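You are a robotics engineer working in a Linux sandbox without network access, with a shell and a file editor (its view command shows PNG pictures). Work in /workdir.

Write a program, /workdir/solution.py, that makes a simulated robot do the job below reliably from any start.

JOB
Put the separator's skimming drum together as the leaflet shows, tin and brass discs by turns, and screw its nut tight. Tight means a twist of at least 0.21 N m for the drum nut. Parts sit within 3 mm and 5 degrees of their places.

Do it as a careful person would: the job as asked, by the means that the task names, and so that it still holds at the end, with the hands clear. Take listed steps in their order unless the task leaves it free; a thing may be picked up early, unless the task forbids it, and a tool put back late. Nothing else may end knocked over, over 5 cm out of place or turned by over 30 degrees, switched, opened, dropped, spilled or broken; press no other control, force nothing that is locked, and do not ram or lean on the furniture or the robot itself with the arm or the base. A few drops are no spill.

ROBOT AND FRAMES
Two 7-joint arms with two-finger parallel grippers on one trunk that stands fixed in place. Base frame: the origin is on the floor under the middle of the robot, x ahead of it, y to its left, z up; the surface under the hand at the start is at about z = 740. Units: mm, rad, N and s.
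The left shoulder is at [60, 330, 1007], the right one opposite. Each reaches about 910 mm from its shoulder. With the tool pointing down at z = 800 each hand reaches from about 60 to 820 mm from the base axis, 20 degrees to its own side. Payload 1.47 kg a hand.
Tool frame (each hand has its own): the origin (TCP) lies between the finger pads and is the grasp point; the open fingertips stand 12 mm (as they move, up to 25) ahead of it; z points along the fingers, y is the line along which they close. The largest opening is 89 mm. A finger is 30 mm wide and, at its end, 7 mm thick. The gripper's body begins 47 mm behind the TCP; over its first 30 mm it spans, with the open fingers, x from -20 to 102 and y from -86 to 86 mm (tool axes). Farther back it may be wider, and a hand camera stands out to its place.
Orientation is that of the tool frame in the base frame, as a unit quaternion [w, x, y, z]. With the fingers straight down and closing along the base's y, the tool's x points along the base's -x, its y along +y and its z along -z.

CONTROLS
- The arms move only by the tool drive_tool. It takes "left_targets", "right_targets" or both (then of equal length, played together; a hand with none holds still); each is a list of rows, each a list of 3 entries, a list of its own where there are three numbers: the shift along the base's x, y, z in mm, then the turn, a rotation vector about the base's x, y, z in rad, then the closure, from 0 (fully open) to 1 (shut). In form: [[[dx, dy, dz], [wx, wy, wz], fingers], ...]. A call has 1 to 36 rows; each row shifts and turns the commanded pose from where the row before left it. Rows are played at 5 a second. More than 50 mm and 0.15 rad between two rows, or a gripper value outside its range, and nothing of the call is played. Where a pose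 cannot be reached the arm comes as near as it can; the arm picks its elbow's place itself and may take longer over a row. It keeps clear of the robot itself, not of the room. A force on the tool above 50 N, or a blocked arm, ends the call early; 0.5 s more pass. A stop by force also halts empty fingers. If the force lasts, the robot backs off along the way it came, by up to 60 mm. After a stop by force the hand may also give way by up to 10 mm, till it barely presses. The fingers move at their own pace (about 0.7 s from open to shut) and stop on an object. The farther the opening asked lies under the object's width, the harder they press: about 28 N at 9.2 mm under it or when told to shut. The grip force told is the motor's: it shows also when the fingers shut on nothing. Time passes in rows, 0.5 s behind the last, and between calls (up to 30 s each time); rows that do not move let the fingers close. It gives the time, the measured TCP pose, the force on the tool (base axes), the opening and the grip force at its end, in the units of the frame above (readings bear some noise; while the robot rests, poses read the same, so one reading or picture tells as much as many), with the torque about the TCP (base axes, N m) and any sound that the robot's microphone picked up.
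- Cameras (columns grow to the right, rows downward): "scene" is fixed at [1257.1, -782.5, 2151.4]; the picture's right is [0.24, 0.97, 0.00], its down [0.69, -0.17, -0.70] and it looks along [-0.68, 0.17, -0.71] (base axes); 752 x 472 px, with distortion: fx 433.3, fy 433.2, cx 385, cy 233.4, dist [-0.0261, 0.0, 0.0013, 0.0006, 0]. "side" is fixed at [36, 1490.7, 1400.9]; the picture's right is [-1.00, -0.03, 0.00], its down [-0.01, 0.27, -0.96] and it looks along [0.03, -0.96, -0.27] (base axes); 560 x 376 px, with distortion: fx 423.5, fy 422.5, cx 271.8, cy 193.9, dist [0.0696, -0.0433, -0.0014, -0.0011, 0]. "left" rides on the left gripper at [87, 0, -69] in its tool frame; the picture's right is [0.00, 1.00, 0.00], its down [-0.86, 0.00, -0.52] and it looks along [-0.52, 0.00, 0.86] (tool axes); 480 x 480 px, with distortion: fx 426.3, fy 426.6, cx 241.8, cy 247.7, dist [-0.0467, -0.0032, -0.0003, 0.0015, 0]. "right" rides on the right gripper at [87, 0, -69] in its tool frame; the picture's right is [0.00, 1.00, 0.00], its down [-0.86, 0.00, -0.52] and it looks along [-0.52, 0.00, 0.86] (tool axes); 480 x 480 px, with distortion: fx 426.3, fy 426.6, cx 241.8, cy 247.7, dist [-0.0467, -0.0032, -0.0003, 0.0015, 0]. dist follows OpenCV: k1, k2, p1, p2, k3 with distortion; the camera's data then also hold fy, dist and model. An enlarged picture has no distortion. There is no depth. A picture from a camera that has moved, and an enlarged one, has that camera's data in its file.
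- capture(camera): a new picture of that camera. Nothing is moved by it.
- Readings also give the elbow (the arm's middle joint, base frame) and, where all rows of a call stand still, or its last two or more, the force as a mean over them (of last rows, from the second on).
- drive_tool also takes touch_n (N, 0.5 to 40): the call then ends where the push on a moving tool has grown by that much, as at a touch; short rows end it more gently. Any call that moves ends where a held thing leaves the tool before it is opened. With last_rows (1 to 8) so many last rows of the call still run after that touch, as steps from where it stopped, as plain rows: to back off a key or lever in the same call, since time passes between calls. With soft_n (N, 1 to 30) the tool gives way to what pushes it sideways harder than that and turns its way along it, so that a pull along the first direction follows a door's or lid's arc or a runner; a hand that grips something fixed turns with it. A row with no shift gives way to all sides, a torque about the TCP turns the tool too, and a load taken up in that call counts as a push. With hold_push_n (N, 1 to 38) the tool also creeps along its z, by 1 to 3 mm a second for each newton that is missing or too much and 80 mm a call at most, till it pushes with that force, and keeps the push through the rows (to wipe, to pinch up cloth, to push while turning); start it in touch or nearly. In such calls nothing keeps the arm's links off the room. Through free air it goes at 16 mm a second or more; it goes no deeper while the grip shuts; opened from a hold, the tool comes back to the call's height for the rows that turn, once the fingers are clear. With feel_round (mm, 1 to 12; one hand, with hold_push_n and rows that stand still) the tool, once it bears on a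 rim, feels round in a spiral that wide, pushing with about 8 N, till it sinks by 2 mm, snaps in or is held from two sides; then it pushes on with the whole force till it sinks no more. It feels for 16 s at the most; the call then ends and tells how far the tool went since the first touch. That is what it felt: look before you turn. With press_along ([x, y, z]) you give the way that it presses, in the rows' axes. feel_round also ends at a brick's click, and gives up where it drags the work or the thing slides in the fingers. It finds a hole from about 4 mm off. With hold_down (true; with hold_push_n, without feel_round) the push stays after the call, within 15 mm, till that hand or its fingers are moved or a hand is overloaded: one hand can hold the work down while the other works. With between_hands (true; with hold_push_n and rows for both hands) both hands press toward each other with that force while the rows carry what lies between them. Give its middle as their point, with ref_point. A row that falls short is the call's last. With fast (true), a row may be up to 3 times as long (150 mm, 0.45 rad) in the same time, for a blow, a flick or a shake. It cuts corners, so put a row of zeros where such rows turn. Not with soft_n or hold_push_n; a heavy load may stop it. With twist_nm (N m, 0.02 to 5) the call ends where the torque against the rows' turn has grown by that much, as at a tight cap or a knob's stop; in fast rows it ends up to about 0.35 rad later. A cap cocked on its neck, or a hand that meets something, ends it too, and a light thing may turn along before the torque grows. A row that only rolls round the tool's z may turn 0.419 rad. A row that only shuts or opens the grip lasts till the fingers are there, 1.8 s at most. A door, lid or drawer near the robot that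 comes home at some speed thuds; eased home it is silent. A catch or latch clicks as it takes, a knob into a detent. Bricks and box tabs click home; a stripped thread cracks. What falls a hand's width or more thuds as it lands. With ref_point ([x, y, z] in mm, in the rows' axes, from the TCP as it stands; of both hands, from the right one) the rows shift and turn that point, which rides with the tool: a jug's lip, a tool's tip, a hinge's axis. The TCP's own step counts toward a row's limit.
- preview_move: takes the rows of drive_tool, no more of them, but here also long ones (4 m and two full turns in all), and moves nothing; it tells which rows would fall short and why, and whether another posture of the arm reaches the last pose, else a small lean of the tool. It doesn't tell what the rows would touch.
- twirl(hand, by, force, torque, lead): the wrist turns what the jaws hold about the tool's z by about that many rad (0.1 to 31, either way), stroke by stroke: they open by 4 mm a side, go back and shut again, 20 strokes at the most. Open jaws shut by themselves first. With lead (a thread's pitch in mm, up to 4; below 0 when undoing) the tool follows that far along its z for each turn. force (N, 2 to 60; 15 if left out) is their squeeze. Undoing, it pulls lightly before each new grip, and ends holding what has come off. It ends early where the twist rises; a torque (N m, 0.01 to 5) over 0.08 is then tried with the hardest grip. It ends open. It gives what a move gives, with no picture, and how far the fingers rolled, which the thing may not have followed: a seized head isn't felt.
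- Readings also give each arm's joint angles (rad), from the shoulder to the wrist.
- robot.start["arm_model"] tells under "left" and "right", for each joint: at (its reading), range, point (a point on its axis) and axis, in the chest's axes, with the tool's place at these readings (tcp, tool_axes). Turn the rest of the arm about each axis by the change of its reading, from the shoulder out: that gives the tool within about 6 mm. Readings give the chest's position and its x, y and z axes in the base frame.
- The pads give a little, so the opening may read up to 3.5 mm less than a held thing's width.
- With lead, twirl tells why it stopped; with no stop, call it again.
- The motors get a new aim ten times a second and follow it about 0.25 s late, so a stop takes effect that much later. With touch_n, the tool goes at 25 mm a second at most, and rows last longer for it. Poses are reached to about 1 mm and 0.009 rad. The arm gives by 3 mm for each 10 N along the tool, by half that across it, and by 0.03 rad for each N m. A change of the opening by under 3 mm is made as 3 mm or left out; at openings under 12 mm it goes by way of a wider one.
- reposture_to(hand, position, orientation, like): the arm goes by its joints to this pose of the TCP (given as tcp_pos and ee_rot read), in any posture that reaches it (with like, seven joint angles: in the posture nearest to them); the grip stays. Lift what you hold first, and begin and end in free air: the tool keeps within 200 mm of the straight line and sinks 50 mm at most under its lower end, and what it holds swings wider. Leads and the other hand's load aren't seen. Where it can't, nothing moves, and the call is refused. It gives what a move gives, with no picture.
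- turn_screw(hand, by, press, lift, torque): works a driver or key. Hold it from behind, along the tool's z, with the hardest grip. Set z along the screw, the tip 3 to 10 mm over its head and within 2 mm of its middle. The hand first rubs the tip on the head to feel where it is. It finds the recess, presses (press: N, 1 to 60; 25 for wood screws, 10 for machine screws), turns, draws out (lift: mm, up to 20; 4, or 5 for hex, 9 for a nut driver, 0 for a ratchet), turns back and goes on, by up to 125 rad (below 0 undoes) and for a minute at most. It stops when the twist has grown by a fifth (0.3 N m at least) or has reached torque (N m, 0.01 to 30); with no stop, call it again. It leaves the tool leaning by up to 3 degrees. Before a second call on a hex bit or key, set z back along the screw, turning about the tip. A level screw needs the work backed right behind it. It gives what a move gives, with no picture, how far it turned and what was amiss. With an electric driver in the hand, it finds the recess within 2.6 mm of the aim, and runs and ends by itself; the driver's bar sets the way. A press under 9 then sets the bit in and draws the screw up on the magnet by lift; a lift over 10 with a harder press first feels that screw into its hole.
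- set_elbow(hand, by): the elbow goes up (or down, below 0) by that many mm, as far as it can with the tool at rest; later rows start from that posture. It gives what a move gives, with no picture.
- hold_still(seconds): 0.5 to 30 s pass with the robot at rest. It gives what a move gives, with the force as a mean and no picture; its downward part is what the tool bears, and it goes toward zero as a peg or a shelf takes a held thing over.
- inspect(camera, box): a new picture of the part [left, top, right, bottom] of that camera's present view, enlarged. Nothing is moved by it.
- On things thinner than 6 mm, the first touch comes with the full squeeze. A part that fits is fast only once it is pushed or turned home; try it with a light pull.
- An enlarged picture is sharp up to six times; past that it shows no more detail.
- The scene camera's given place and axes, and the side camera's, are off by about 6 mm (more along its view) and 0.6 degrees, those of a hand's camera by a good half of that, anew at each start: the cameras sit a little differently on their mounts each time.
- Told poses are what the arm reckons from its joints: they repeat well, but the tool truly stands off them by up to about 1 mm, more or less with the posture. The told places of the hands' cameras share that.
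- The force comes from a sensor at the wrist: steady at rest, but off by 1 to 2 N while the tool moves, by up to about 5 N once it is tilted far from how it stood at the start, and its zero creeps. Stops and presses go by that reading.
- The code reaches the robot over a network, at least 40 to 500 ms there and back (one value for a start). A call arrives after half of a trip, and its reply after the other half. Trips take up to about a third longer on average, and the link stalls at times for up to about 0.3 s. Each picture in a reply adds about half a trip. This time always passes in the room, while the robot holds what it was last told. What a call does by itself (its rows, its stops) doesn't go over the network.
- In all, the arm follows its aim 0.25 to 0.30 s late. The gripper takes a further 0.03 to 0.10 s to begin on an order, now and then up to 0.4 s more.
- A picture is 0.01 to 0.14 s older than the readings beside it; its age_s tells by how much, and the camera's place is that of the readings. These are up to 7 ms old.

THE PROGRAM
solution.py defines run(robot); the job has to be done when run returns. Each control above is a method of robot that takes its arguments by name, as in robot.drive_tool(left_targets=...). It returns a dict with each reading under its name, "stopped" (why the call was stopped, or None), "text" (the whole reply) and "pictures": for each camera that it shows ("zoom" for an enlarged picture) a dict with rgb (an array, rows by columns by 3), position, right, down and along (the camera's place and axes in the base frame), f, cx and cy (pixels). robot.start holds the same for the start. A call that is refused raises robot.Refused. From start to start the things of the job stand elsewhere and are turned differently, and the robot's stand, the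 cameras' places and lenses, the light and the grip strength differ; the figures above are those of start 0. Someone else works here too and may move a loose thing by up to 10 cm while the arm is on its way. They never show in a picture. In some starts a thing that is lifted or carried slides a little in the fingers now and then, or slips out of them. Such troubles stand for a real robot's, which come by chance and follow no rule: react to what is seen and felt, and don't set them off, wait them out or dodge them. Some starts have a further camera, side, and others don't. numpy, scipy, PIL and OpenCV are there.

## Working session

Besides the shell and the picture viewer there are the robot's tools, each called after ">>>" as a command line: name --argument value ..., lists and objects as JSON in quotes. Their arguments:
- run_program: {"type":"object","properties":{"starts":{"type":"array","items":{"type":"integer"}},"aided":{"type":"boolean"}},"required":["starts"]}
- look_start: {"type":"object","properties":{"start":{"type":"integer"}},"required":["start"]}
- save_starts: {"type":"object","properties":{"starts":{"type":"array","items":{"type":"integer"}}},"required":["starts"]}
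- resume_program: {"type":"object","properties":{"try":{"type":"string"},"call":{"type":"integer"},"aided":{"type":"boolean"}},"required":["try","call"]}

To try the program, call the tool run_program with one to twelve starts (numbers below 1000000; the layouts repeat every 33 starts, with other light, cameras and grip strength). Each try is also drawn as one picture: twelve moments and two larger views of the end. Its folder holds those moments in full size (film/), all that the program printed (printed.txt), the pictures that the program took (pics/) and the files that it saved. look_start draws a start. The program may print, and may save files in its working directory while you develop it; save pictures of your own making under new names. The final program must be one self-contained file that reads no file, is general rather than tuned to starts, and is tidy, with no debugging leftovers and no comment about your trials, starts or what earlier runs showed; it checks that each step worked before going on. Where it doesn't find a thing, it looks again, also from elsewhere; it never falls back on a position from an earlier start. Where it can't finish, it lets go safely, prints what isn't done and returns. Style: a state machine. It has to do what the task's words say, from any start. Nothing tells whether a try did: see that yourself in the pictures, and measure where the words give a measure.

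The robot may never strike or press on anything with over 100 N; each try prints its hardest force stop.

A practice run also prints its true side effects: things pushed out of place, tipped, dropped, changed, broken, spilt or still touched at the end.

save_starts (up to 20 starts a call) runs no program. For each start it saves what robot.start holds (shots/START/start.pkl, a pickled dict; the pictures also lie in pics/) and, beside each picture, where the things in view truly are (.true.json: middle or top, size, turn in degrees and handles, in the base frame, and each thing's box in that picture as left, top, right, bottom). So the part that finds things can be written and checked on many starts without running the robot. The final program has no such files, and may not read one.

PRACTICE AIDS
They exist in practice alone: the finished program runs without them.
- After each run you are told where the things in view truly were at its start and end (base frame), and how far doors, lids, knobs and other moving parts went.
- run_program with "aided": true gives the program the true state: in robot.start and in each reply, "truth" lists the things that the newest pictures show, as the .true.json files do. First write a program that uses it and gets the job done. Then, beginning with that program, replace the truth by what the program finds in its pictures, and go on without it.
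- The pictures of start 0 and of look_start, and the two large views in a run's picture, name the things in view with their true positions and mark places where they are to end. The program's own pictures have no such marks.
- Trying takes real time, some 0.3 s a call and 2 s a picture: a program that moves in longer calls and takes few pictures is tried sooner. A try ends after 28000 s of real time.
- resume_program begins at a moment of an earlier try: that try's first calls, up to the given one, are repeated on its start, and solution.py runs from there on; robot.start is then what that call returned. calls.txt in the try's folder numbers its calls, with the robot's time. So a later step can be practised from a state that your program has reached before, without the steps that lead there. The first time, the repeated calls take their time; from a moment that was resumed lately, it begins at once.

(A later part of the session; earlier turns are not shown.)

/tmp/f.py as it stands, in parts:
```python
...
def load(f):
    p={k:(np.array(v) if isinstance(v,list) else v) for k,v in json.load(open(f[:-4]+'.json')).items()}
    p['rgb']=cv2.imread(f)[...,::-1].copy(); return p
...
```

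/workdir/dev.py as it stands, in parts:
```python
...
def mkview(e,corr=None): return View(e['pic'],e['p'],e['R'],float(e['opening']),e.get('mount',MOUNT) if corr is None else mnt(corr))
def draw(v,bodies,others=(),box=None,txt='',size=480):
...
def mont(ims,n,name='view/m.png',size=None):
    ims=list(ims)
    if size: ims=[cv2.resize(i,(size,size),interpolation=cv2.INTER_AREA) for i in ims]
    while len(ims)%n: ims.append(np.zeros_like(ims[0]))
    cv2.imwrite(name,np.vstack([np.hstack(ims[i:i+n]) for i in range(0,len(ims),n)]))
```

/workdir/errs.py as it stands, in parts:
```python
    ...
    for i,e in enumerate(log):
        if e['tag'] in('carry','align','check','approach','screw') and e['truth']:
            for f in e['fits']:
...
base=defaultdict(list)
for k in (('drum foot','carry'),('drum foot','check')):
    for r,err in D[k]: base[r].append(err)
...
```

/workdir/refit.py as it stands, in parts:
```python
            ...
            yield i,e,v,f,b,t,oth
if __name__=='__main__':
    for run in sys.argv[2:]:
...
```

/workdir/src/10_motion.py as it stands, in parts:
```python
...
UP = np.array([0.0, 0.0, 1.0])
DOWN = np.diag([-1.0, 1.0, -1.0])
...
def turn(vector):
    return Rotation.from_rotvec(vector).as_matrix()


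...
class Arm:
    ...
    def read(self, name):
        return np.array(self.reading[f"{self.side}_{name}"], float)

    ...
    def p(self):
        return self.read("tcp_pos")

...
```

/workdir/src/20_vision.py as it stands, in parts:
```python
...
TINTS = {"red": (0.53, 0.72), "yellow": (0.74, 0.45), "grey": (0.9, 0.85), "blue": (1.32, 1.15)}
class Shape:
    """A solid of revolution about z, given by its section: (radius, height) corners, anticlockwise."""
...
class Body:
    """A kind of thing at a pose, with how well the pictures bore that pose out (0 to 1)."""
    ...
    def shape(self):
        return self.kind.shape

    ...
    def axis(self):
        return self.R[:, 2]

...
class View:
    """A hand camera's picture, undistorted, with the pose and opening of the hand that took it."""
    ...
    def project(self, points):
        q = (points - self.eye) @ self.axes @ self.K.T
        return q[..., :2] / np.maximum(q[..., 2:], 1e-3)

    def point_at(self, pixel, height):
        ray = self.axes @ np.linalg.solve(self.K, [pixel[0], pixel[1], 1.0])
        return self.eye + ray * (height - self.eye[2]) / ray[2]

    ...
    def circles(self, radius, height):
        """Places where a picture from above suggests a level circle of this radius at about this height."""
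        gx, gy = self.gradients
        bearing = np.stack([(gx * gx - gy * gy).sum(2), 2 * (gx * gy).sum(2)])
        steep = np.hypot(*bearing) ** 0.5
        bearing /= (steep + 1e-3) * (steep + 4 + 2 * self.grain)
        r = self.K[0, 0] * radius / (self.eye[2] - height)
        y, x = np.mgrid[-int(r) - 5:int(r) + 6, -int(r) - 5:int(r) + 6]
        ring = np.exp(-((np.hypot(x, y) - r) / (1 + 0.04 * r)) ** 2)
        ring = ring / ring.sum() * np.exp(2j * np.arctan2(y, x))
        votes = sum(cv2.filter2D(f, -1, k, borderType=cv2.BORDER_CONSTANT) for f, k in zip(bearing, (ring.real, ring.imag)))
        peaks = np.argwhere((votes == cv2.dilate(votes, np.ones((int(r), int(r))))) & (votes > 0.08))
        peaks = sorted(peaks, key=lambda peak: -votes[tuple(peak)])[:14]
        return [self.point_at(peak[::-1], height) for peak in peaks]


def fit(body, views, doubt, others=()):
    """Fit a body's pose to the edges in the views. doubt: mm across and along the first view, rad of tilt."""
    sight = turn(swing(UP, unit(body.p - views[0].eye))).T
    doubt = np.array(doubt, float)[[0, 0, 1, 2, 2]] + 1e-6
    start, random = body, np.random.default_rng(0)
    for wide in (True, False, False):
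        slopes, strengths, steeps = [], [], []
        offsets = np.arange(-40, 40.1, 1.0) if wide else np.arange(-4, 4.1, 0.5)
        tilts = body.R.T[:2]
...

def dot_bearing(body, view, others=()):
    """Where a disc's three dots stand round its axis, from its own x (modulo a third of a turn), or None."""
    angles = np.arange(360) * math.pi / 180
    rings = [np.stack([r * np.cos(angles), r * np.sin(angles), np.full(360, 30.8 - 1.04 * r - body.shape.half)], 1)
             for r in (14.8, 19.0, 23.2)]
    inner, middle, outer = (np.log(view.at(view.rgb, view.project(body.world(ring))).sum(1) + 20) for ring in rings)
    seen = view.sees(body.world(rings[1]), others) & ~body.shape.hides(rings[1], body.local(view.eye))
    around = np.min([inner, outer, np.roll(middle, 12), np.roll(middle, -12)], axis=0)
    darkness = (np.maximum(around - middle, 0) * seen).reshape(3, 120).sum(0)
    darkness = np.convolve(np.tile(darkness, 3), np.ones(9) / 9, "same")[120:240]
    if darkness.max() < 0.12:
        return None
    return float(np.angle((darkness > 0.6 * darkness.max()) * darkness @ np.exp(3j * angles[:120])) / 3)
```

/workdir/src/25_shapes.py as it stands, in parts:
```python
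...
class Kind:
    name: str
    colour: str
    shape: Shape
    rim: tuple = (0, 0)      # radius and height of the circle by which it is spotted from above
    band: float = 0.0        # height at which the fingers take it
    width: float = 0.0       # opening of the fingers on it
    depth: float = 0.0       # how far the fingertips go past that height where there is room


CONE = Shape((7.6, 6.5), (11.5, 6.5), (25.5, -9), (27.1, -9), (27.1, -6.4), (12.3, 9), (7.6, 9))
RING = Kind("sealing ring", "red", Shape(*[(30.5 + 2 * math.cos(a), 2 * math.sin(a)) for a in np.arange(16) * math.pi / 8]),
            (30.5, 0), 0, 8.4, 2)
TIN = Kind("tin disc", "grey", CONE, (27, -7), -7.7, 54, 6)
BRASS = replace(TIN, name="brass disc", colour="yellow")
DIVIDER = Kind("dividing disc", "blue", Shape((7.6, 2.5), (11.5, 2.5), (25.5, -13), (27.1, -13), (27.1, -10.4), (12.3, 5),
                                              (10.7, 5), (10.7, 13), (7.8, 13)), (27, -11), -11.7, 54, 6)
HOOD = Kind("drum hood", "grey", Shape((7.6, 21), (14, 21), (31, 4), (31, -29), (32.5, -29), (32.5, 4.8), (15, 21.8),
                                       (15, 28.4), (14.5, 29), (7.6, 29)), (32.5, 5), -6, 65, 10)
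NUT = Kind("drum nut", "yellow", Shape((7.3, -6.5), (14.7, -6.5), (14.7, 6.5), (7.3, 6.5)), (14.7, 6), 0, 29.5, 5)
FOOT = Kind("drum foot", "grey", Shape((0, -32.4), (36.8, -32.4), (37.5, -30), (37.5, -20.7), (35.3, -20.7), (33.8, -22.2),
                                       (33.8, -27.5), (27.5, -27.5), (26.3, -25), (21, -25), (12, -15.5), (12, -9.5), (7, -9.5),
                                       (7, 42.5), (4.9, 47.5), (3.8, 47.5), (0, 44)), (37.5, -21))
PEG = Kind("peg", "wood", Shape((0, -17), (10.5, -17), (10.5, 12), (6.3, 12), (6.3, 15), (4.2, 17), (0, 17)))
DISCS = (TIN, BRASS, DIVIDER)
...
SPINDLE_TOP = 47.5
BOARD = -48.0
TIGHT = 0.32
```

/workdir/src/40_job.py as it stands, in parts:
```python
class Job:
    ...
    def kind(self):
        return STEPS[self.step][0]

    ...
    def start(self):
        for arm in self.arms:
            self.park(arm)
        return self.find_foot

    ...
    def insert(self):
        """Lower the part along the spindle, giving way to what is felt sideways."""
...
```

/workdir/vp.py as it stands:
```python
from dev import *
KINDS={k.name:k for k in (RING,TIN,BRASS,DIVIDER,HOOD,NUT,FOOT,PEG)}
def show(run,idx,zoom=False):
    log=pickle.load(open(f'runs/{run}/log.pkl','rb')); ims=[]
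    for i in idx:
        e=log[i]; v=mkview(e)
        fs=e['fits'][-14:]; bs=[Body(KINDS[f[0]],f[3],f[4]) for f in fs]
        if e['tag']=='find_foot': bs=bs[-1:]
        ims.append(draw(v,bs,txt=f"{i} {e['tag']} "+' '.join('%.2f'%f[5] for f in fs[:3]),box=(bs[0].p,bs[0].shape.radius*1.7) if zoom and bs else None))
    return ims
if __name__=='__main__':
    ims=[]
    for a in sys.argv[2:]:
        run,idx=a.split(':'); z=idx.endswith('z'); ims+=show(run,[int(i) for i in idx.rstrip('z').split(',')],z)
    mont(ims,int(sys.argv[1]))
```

```bash
cd /workdir && python3 - <<'E'
from vp import *
ims=[]
for run,idx in (('028_start14',(61,62,70,72)),('028_start18',(72,))):
    log=pickle.load(open(f'runs/{run}/log.pkl','rb'))
    for i in idx:
        e=log[i]; v=mkview(e); f=[f for f in e['fits'] if f[0]=='drum nut'][0]; b=Body(NUT,f[3],f[4])
        if len(ims)<8:
            ims.append(draw(v,[],box=(b.p,22),txt=str(i),size=400)); ims.append(draw(v,[b],box=(b.p,22),size=400))
mont(ims,4)
E
```

```text
(no output)
```

View /workdir/view/m.png

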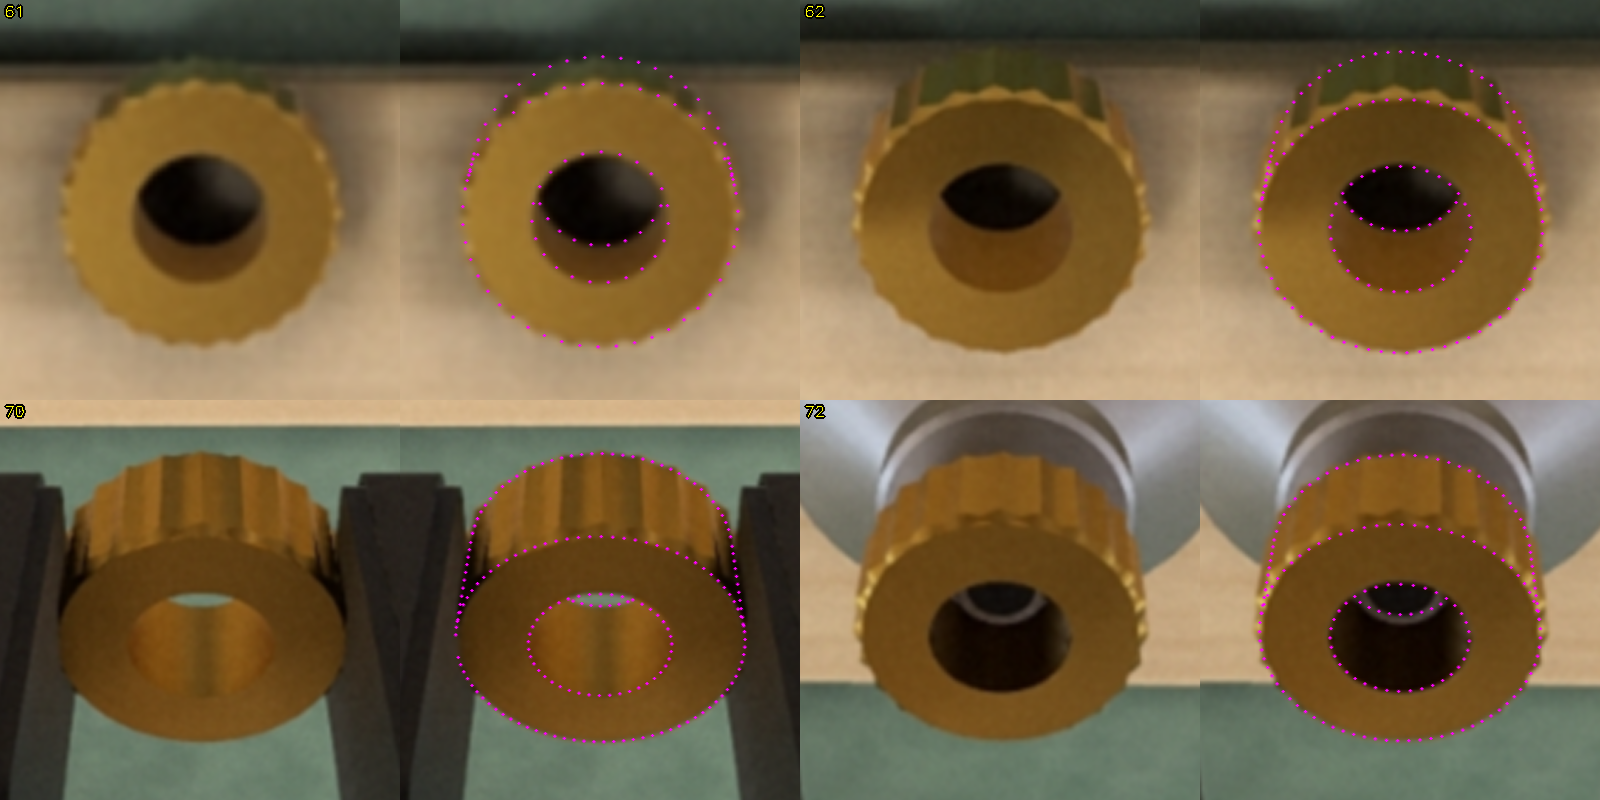

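```bash
cd /workdir && nproc; cat > nutfit.py <<'E'
from dev import *
from multiprocessing import Pool
KINDS={k.name:k for k in (RING,TIN,BRASS,DIVIDER,HOOD,NUT,FOOT,PEG)}
V={'old':NUT.shape,
'a':Shape((7.3,-6.5),(14.4,-6.5),(14.4,6.5),(7.3,6.5)),
'b':Shape((7.3,-6.5),(14.8,-6.5),(14.8,5.7),(14.4,6.5),(7.3,6.5)),
'c':Shape((7.2,-6.5),(14.8,-6.5),(14.8,5.5),(14.3,6.5),(7.2,6.5)),
'd':Shape((7.2,-6.5),(14.5,-6.5),(15,-5.7),(15,5.7),(14.4,6.5),(7.2,6.5))}
def one(d):
    log=pickle.load(open(d+'/log.pkl','rb')); out=[]; base={'left':[],'right':[]}
    for e in log:
        for f in e['fits']:
            t=[t for t in e['truth'] or [] if t['name']==f[0]]
            if f[0]=='drum foot' and e['tag'] in('carry','check') and t: base[e['side']].append(f[3]-t[0]['centre'])
    for e in log:
        for f in e['fits']:
            t=[t for t in e['truth'] or [] if t['name']==f[0]]
            if f[0]=='drum nut' and e['tag']!='survey' and t and f[5]>0.5:
                v=mkview(e)
                for n,s in V.items():
                    b=fit(Body(replace(NUT,shape=s),f[1],f[2]),[v],f[6],[Body(KINDS[o[0]],o[1],o[2]) for o in f[7]])
                    out.append((n,e['tag'],b.p-t[0]['centre']-np.mean(base[e['side']],0),b.quality))
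    return out
if __name__=='__main__':
    R=sum(Pool(4).map(one,glob.glob('runs/028_*')),[])
    for n in V:
        for tags in (('approach',),('carry','align'),('check','screw')):
            a=np.array([[*r[2],r[3]] for r in R if r[0]==n and r[1] in tags]); print(n,tags[0],a.mean(0),a.std(0))
E
OMP_NUM_THREADS=1 python3 nutfit.py
```

```text
2
old approach [-0.41  0.27 -0.3   0.8 ] [1.05 0.38 2.04 0.06]
old carry [-1.04  0.19 -1.49  0.73] [0.58 0.42 0.75 0.04]
old check [-0.33  0.12 -0.81  0.81] [0.72 0.3  0.75 0.04]
a approach [0.28 0.26 1.12 0.79] [0.76 0.37 1.84 0.06]
a carry [-0.04  0.17 -0.14  0.79] [0.44 0.42 0.62 0.03]
a check [0.65 0.13 0.5  0.83] [0.7  0.3  0.72 0.03]
b approach [0.09 0.26 0.8  0.82] [0.6  0.38 1.32 0.05]
b carry [-0.45  0.17 -0.61  0.83] [0.41 0.4  0.61 0.03]
b check [-0.01  0.12 -0.25  0.83] [0.59 0.29 0.7  0.04]
c approach [0.34 0.23 1.42 0.82] [0.49 0.39 1.17 0.05]
c carry [-0.17  0.16 -0.19  0.83] [0.4  0.4  0.6  0.03]
c check [0.41 0.12 0.35 0.83] [0.64 0.29 0.78 0.04]
d approach [0.17 0.25 0.91 0.81] [0.56 0.37 1.14 0.05]
d carry [-0.36  0.17 -0.54  0.8 ] [0.36 0.4  0.48 0.04]
d check [0.44 0.13 0.27 0.83] [0.59 0.3  0.68 0.03]
```

```bash
cd /workdir && for d in runs/028_start* runs/027_start*; do awk -v d=${d#*_} '/ [A-Z]+ [0-9]+ try/{st=$3$4} /drive_tool/{for(i=1;i<=NF;i++) if($i=="gf"){g=$(i+1); w=$(i-1)}; if((st~/CARRY|INSERT/)&&g<17) print d,st,$2,"w",w,"gf",g}' $d/trace.txt; done; grep -c "" runs/028_start13/calls.txt; grep -h "INSERT" -A3 runs/028_start*/trace.txt | grep -c TOUCH; grep -h thud runs/028*/trace.txt | wc -l; ls runs/028_start14/ runs/028_start14/film; sed -n '/CHOOSE 9/,/GRIP 9/p' runs/028_start22/trace.txt | cut -c1-170
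```

```text
start14 CARRY10 361.6 w 20.5 gf 0.1
start18 CARRY10 400.8 w 20.1 gf 0.1
start2 CARRY10 486.2 w 19.6 gf 0.1
270
5
1
runs/028_start14/:
calls.txt
film
film.png
log.pkl
pics
printed.txt
solution.py
trace.txt

runs/028_start14/film:
00_0s.png
01_26s.png
02_55s.png
03_94s.png
04_120s.png
05_151s.png
06_191s.png
07_235s.png
08_293s.png
09_402s.png
10_612s.png
11_764s.png
 205  305.2 CHOOSE 9 try 0
 205  305.2   grasp right [ 753.5 -143.9  786.4] z [ 13.   0. -99.] x [99. -0. 13.] 0
 205  305.2 APPROACH 9 try 1
 207  307.7   pic 56 drum hood [ 748.9 -144.1  780.8] d [-0.6 -0.3 -1.4] tilt 0.2 q 0.80 grey err [-0.1 -0.1 -0.2] (tilt 0 yaw 110.0)
 209  309.3   pic 57 drum hood [ 749.8 -141.1  780.7] d [ 0.9  3.  -0.1] tilt 1.2 q 0.08 grey err [ 13.8 -53.1  -0.3] (tilt 0 yaw 112.0)
 209  309.3 SURVEY 9 try 1
 215  318.5   loose [('drum nu', [724, 8, 762], 0.9, 0), ('drum ho', [736, -88, 780], 0.77, 0)] dots 30.0
 215  318.5 CHOOSE 9 try 1
 215  318.5   grasp right [740.  -88.4 784.6] z [ 12.   0. -99.] x [99. -0. 12.] 0
 215  318.5 APPROACH 9 try 2
 218  324.7   pic 60 drum hood [736.3 -88.3 781.7] d [0.1 0.1 1.3] tilt 0.2 q 0.80 grey err [ 0.3 -0.3  0.7] (tilt 0 yaw 112.0)
 220  326.3   pic 61 drum hood [735.8 -88.5 781.1] d [-0.5 -0.2 -0.6] tilt 0.2 q 0.73 grey err [-0.2 -0.5  0.1] (tilt 0 yaw 112.0)
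 220  326.3 GRIP 9 try 2
```

```bash
cd /workdir && cp -r src src_v1 && python3 - <<'E'
s=open('src/25_shapes.py').read()
s=s.replace('Shape((7.3, -6.5), (14.7, -6.5), (14.7, 6.5), (7.3, 6.5)), (14.7, 6), 0, 29.5, 5)','Shape((7.25, -6.5), (14.8, -6.5), (14.8, 5.6), (14.35, 6.5), (7.25, 6.5)), (14.7, 6), 0, 29.5, 5)')
s=s.replace("BOARD = -48.0\n","BOARD = -48.0\nTABLE = -60.0\n")
open('src/25_shapes.py','w').write(s)
s=open('src/20_vision.py').read()
old=s[s.index("        peaks = np.argwhere((votes == cv2.dilate"):s.index("def fit(")]
new='''        return self.peaks(votes, r, 0.08, height)[:14]

    def patches(self, kind, height):
        """Places where a picture from above has a patch of a kind's colour and size, at about this height."""
        r = self.K[0, 0] * kind.shape.radius / (self.eye[2] - height)
        likeness = np.maximum(0.4 - np.linalg.norm(self.tint - np.log(TINTS[kind.colour]), axis=2), 0).astype(np.float32)
        votes = cv2.GaussianBlur(likeness, (0, 0), 0.7 * r) - cv2.GaussianBlur(likeness, (0, 0), 1.4 * r)
        return self.peaks(votes, r, 0.004, height)

    def peaks(self, votes, apart, least, height):
        found = np.argwhere((votes == cv2.dilate(votes, np.ones((int(apart), int(apart))))) & (votes > least))
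        return [self.point_at(peak[::-1], height) for peak in sorted(found, key=lambda peak: -votes[tuple(peak)])]


'''
s=s.replace(old,new)
s=s.replace('''def dot_bearing(''','''def fit_any_way(kind, p, views, others):
    """The best pose for a thing near a place, whichever way up it lies."""
    axes = [turn([tilt * math.cos(a), tilt * math.sin(a), 0]) for tilt in np.linspace(0, math.pi, 7)
            for a in np.linspace(0, 2 * math.pi, 1 + int(11 * math.sin(tilt)), endpoint=False)]
    fits = [Body(kind, p, R) for R in axes if R[2, 2] > -0.1 or not kind.reversible]
    for doubt, kept in (((6, 10, 0.17), 10), ((3, 5, 0.12), 3), ((1, 2, 0.04), 1)):
        fits = sorted((fit(b, views, doubt, others) for b in fits), key=lambda b: -b.quality)[:kept]
    if kind.reversible and fits[0].axis[2] < 0:
        fits[0].R = fits[0].R @ DOWN
    return fits[0]


def dot_bearing(''')
open('src/20_vision.py','w').write(s)
s=open('src/25_shapes.py').read()
s=s.replace("where there is room\n","where there is room\n    reversible: bool = False\n")
s=s.replace("(30.5, 0), 0, 8.4, 2)","(30.5, 0), 0, 8.4, 2, True)").replace("(14.7, 6), 0, 29.5, 5)","(14.7, 6), 0, 29.5, 5, True)")
open('src/25_shapes.py','w').write(s)
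E
python3 - <<'E'
import os; os.chdir('/workdir')
import sys; sys.path.insert(0,'.')
from dev import *
KINDS={k.name:k for k in (RING,TIN,BRASS,DIVIDER,HOOD,NUT,FOOT,PEG)}
from collections import Counter
C=Counter(); errs=[]
for d in sorted(glob.glob('runs/028_*'))[:8]:
    log=pickle.load(open(d+'/log.pkl','rb'))
    for e in log:
        if e['tag'] in('check','carry','approach'):
            for f in e['fits']:
                if KINDS[f[0]] in DISCS:
                    v=mkview(e); b=Body(KINDS[f[0]],f[3],f[4]); a=dot_bearing(b,v,[Body(KINDS[o[0]],o[1],o[2]) for o in f[7]])
                    C[e['tag'],f[0],a is None]+=1
print(sorted(C.items()))
log=pickle.load(open('runs/028_start13/log.pkl','rb'))
e=[e for e in log if e['tag']=='check'][0]; v=mkview(e); ft=Body(FOOT,e['fits'][0][3])
b=fit(Body(TIN,ft.p-13.7*UP),[v],(1.5,1.5,0.04),[ft]); print('tin on bare foot',b.p-ft.p,b.quality,dot_bearing(b,v,[ft]))
vs=[e for e in log if e['tag']=='survey']
for e in vs:
    v=mkview(e)
    for k in (RING,TIN,BRASS,DIVIDER,NUT): print(k.name,[p[:2].round().astype(int).tolist() for p in v.patches(k,770)][:9])
t=time.time(); b=fit_any_way(HOOD,np.array([750,-110,775.]),[mkview(vs[0])],[]); print(b.p,b.axis,b.quality,time.time()-t)
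E
```

```text
[(('approach', 'brass disc', False), 48), (('approach', 'dividing disc', False), 16), (('approach', 'tin disc', False), 64), (('carry', 'brass disc', False), 24), (('carry', 'dividing disc', False), 8), (('carry', 'tin disc', False), 32), (('check', 'brass disc', False), 24), (('check', 'dividing disc', False), 8), (('check', 'tin disc', False), 32)]
tin on bare foot [  1.23   1.   -14.41] 0.6766467065868264 None
sealing ring []
tin disc [[741, -112], [598, 87], [606, -99], [816, 37], [565, 136], [580, -254], [524, -96], [828, -68], [832, -233]]
brass disc [[554, -145], [552, -50], [644, -53], [761, 56], [844, -196], [869, -69], [872, 15]]
dividing disc [[641, -143], [476, 102], [856, -20], [860, -123], [862, -248], [620, -295], [856, 64], [742, -136], [477, -213]]
drum nut [[544, -151], [543, -49], [761, 55], [639, -45], [844, -196], [870, -69], [874, 13], [629, 31], [853, 43]]
sealing ring [[732, 185]]
tin disc [[905, 323], [746, 307], [535, 306], [537, 112], [532, 219], [740, 120], [534, 417], [738, 11], [906, 152]]
brass disc [[761, 65]]
dividing disc [[605, 67], [476, 115], [475, 191], [474, 368], [904, 419], [806, 275], [638, 367], [801, 221], [802, 152]]
drum nut [[761, 65]]
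[ 745.13 -114.23  783.26] [-0.    0.01  1.  ] 0.7486338797814208 0.7760534286499023
```

```bash
cd /workdir && cat > pt.py <<'E'
from dev import *
KINDS={k.name:k for k in (RING,TIN,BRASS,DIVIDER,HOOD,NUT)}
def p1(v,kind,h):
    r=v.K[0,0]*kind.shape.radius/(v.eye[2]-h)
    im=np.clip(v.rgb,0,255).astype(np.uint8)
    d=np.log(im+10.0)-np.log(cv2.medianBlur(im,91)+10.0)
    odd=np.minimum(np.abs(d.mean(2))*0.5+np.linalg.norm(np.diff(d,axis=2),axis=2)*2,0.4).astype(np.float32)
    votes=cv2.GaussianBlur(odd,(0,0),0.7*r)-cv2.GaussianBlur(odd,(0,0),1.2*r)
    return v.peaks(votes,r,0.004,h)
def p2(v,kind,h):
    r=v.K[0,0]*kind.shape.radius/(v.eye[2]-h)
    s=np.sqrt((v.gradients[0]**2+v.gradients[1]**2).sum(2)); s=np.maximum(s-2*v.grain,0); odd=s/(s+4+2*v.grain)
    votes=cv2.GaussianBlur(odd,(0,0),0.7*r)-cv2.GaussianBlur(odd,(0,0),1.2*r)
    return v.peaks(votes,r,0.004,h)
from collections import defaultdict
D=defaultdict(list)
for d in sorted(glob.glob('runs/028_*')):
    log=pickle.load(open(d+'/log.pkl','rb'))
    for e in [e for e in log if e['tag']=='survey'][:2]:
        v=mkview(e)
        for t in e['truth']:
            if t['name'] in KINDS and abs(t['centre'][1]-v.eye[1])<130 and t['centre'][0]>600:
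                for n,f in (('odd',p1),('edge',p2),('col',View.patches)):
                    P=np.array(f(v,KINDS[t['name']],t['centre'][2])); dist=np.linalg.norm(P-t['centre'],axis=1)
                    D[t['name'],n].append((dist.min(),dist.argmin(),len(P)))
for k in sorted(D):
    a=np.array(D[k]); print(k,len(a),'dist',np.percentile(a[:,0],[50,90,100]),'rank',np.percentile(a[:,1],[50,100]),'n',a[:,2].mean().round())
E
python3 pt.py
```

```text
('brass disc', 'col') 12 dist [3.36 4.86 5.29] rank [2. 2.] n 7.0
('brass disc', 'edge') 12 dist [ 5.64  8.31 11.  ] rank [10. 14.] n 23.0
('brass disc', 'odd') 12 dist [3.33 4.21 5.12] rank [1.5 3. ] n 20.0
('dividing disc', 'col') 12 dist [3.78 4.04 5.15] rank [0. 0.] n 11.0
('dividing disc', 'edge') 12 dist [5.53 6.93 7.27] rank [5. 6.] n 23.0
('dividing disc', 'odd') 12 dist [3.3  4.79 5.29] rank [0.5 3. ] n 20.0
('drum hood', 'col') 12 dist [23.1  63.46 83.15] rank [ 2. 10.] n 15.0
('drum hood', 'edge') 12 dist [ 8.9  13.04 13.3 ] rank [ 8. 13.] n 19.0
('drum hood', 'odd') 12 dist [11.4  56.97 72.33] rank [ 8. 10.] n 15.0
('drum nut', 'col') 6 dist [1.25 3.11 3.94] rank [0. 0.] n 8.0
('drum nut', 'edge') 6 dist [12.52 15.32 16.25] rank [ 7.5 23. ] n 67.0
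('drum nut', 'odd') 6 dist [3.42 5.94 6.68] rank [10. 22.] n 44.0
('sealing ring', 'col') 12 dist [3.16 6.92 7.48] rank [0. 0.] n 1.0
('sealing ring', 'edge') 12 dist [ 5.61 11.18 13.06] rank [1.5 3. ] n 19.0
('sealing ring', 'odd') 12 dist [18.99 50.11 61.45] rank [1.5 6. ] n 16.0
('tin disc', 'col') 24 dist [ 11.05  84.18 101.84] rank [11. 13.] n 14.0
('tin disc', 'edge') 24 dist [4.72 6.74 7.33] rank [ 6. 13.] n 21.0
('tin disc', 'odd') 24 dist [4.81 6.19 9.09] rank [ 6. 16.] n 19.0
```

```bash
cd /workdir && cat kin.py | head -30; python3 - <<'E'
import pickle,numpy as np
np.set_printoptions(precision=2,suppress=True,linewidth=170)
s=pickle.load(open('/workdir/shots/0/start.pkl','rb'))
m=s['arm_model']['left']
for k in m: print(k,np.array(m[k]).tolist() if k in('range','at') else '')
E
grep -h -i preview runs/*/calls.txt | head -3; grep -l preview_move *.py
```

```text
import pickle,numpy as np
from scipy.spatial.transform import Rotation as Rot
from lib import *
def fk(m,q,chest=np.array([0,0,1007.])):
    R=np.eye(3); t=np.zeros(3); pts=[]
    for a,p,q0,qi in zip(m['axis'],m['point'],m['at'],q):
        a=np.array(a); p=np.array(p); pts.append(R@p+t+chest)
        Ri=Rot.from_rotvec(a/np.linalg.norm(a)*(qi-q0)).as_matrix()
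        t=t+R@(p-Ri@p); R=R@Ri
    return R@np.array(m['tcp'])+t+chest, R@np.array(m['tool_axes']).T, pts
if __name__=='__main__':
    np.set_printoptions(precision=3,suppress=True,linewidth=170)
    from scipy.optimize import least_squares
    s=pickle.load(open('shots/0/start.pkl','rb'))
    for h,sg in(('left',1),('right',-1)):
        m=s['arm_model'][h]
        for p,psi,lean in (((560,330,1000),180,0),((560,330,1000),30,0),((600,0,880),30,0),((600,0,880),90,0),((600,0,880),180,0),((600,-90,800),180,0),((760,0,790),160,-0.4),((450,330,800),180,0),((400,330,1000),180,0)):
            p=np.array(p)*[1,sg,1]; R=rz(sg*np.radians(psi))@ry(-lean)@DOWN
            def res(q):
                P,Q,_=fk(m,q); return np.r_[P-p,200*Rot.from_matrix(Q@R.T).as_rotvec(),10*q[2]]
            r=least_squares(res,[0.5,0.5,0,1.3,0,1.2,-3.14+np.radians(psi)+0.5]); P,Q,pts=fk(m,r.x)
            print(h,p,psi,lean,r.x,round(r.cost,2),'wrist',np.linalg.norm(pts[4]-pts[0]).round())
    for i in range(12):
        s=pickle.load(open(f'shots/{i}/start.pkl','rb'))
        for h in ('left',):
            c=s['pictures'][h]; R=qmat(s[h+'_ee_rot']); p=np.array(s[h+'_tcp_pos'])
            print(i,h,R.T@(c['position']-p),R.T@c['along'],R.T@c['right'],c['f'],c['cx'],c['cy'],c['rgb'].shape, [k for k in c] if i==0 else '')
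at [1.04772, -0.4126, -0.37141, 1.98392, -0.14608, 1.54619, -2.43334]
range [[-3.05433, 3.05433], [-2.02458, 2.05949], [-3.05433, 3.05433], [-0.05236, 3.15905], [-3.05433, 3.05433], [-1.65806, 3.10669], [-3.05433, 3.05433]]
point 
axis 
slides 
tcp 
tool_axes 
```

```bash
cd /workdir && python3 - <<'E'
from vp import *
log=pickle.load(open('runs/028_start14/log.pkl','rb'))
idx=[i for i,e in enumerate(log) if e['tag']=='survey']
ims=[]
for i in idx:
    v=mkview(log[i]); im=draw(v,[],size=600)
    for x in range(450,851,50):
        for y in range(-340,301,50):
            u=v.project(np.array([x,y,752.]))*600/480; cv2.circle(im,tuple(int(t) for t in u),3 if (x,y)!=(600,-40) else 5,(255,0,255),-1)
    ims.append(im)
mont(ims[:4],2)
E
```

```text
(no output)
```

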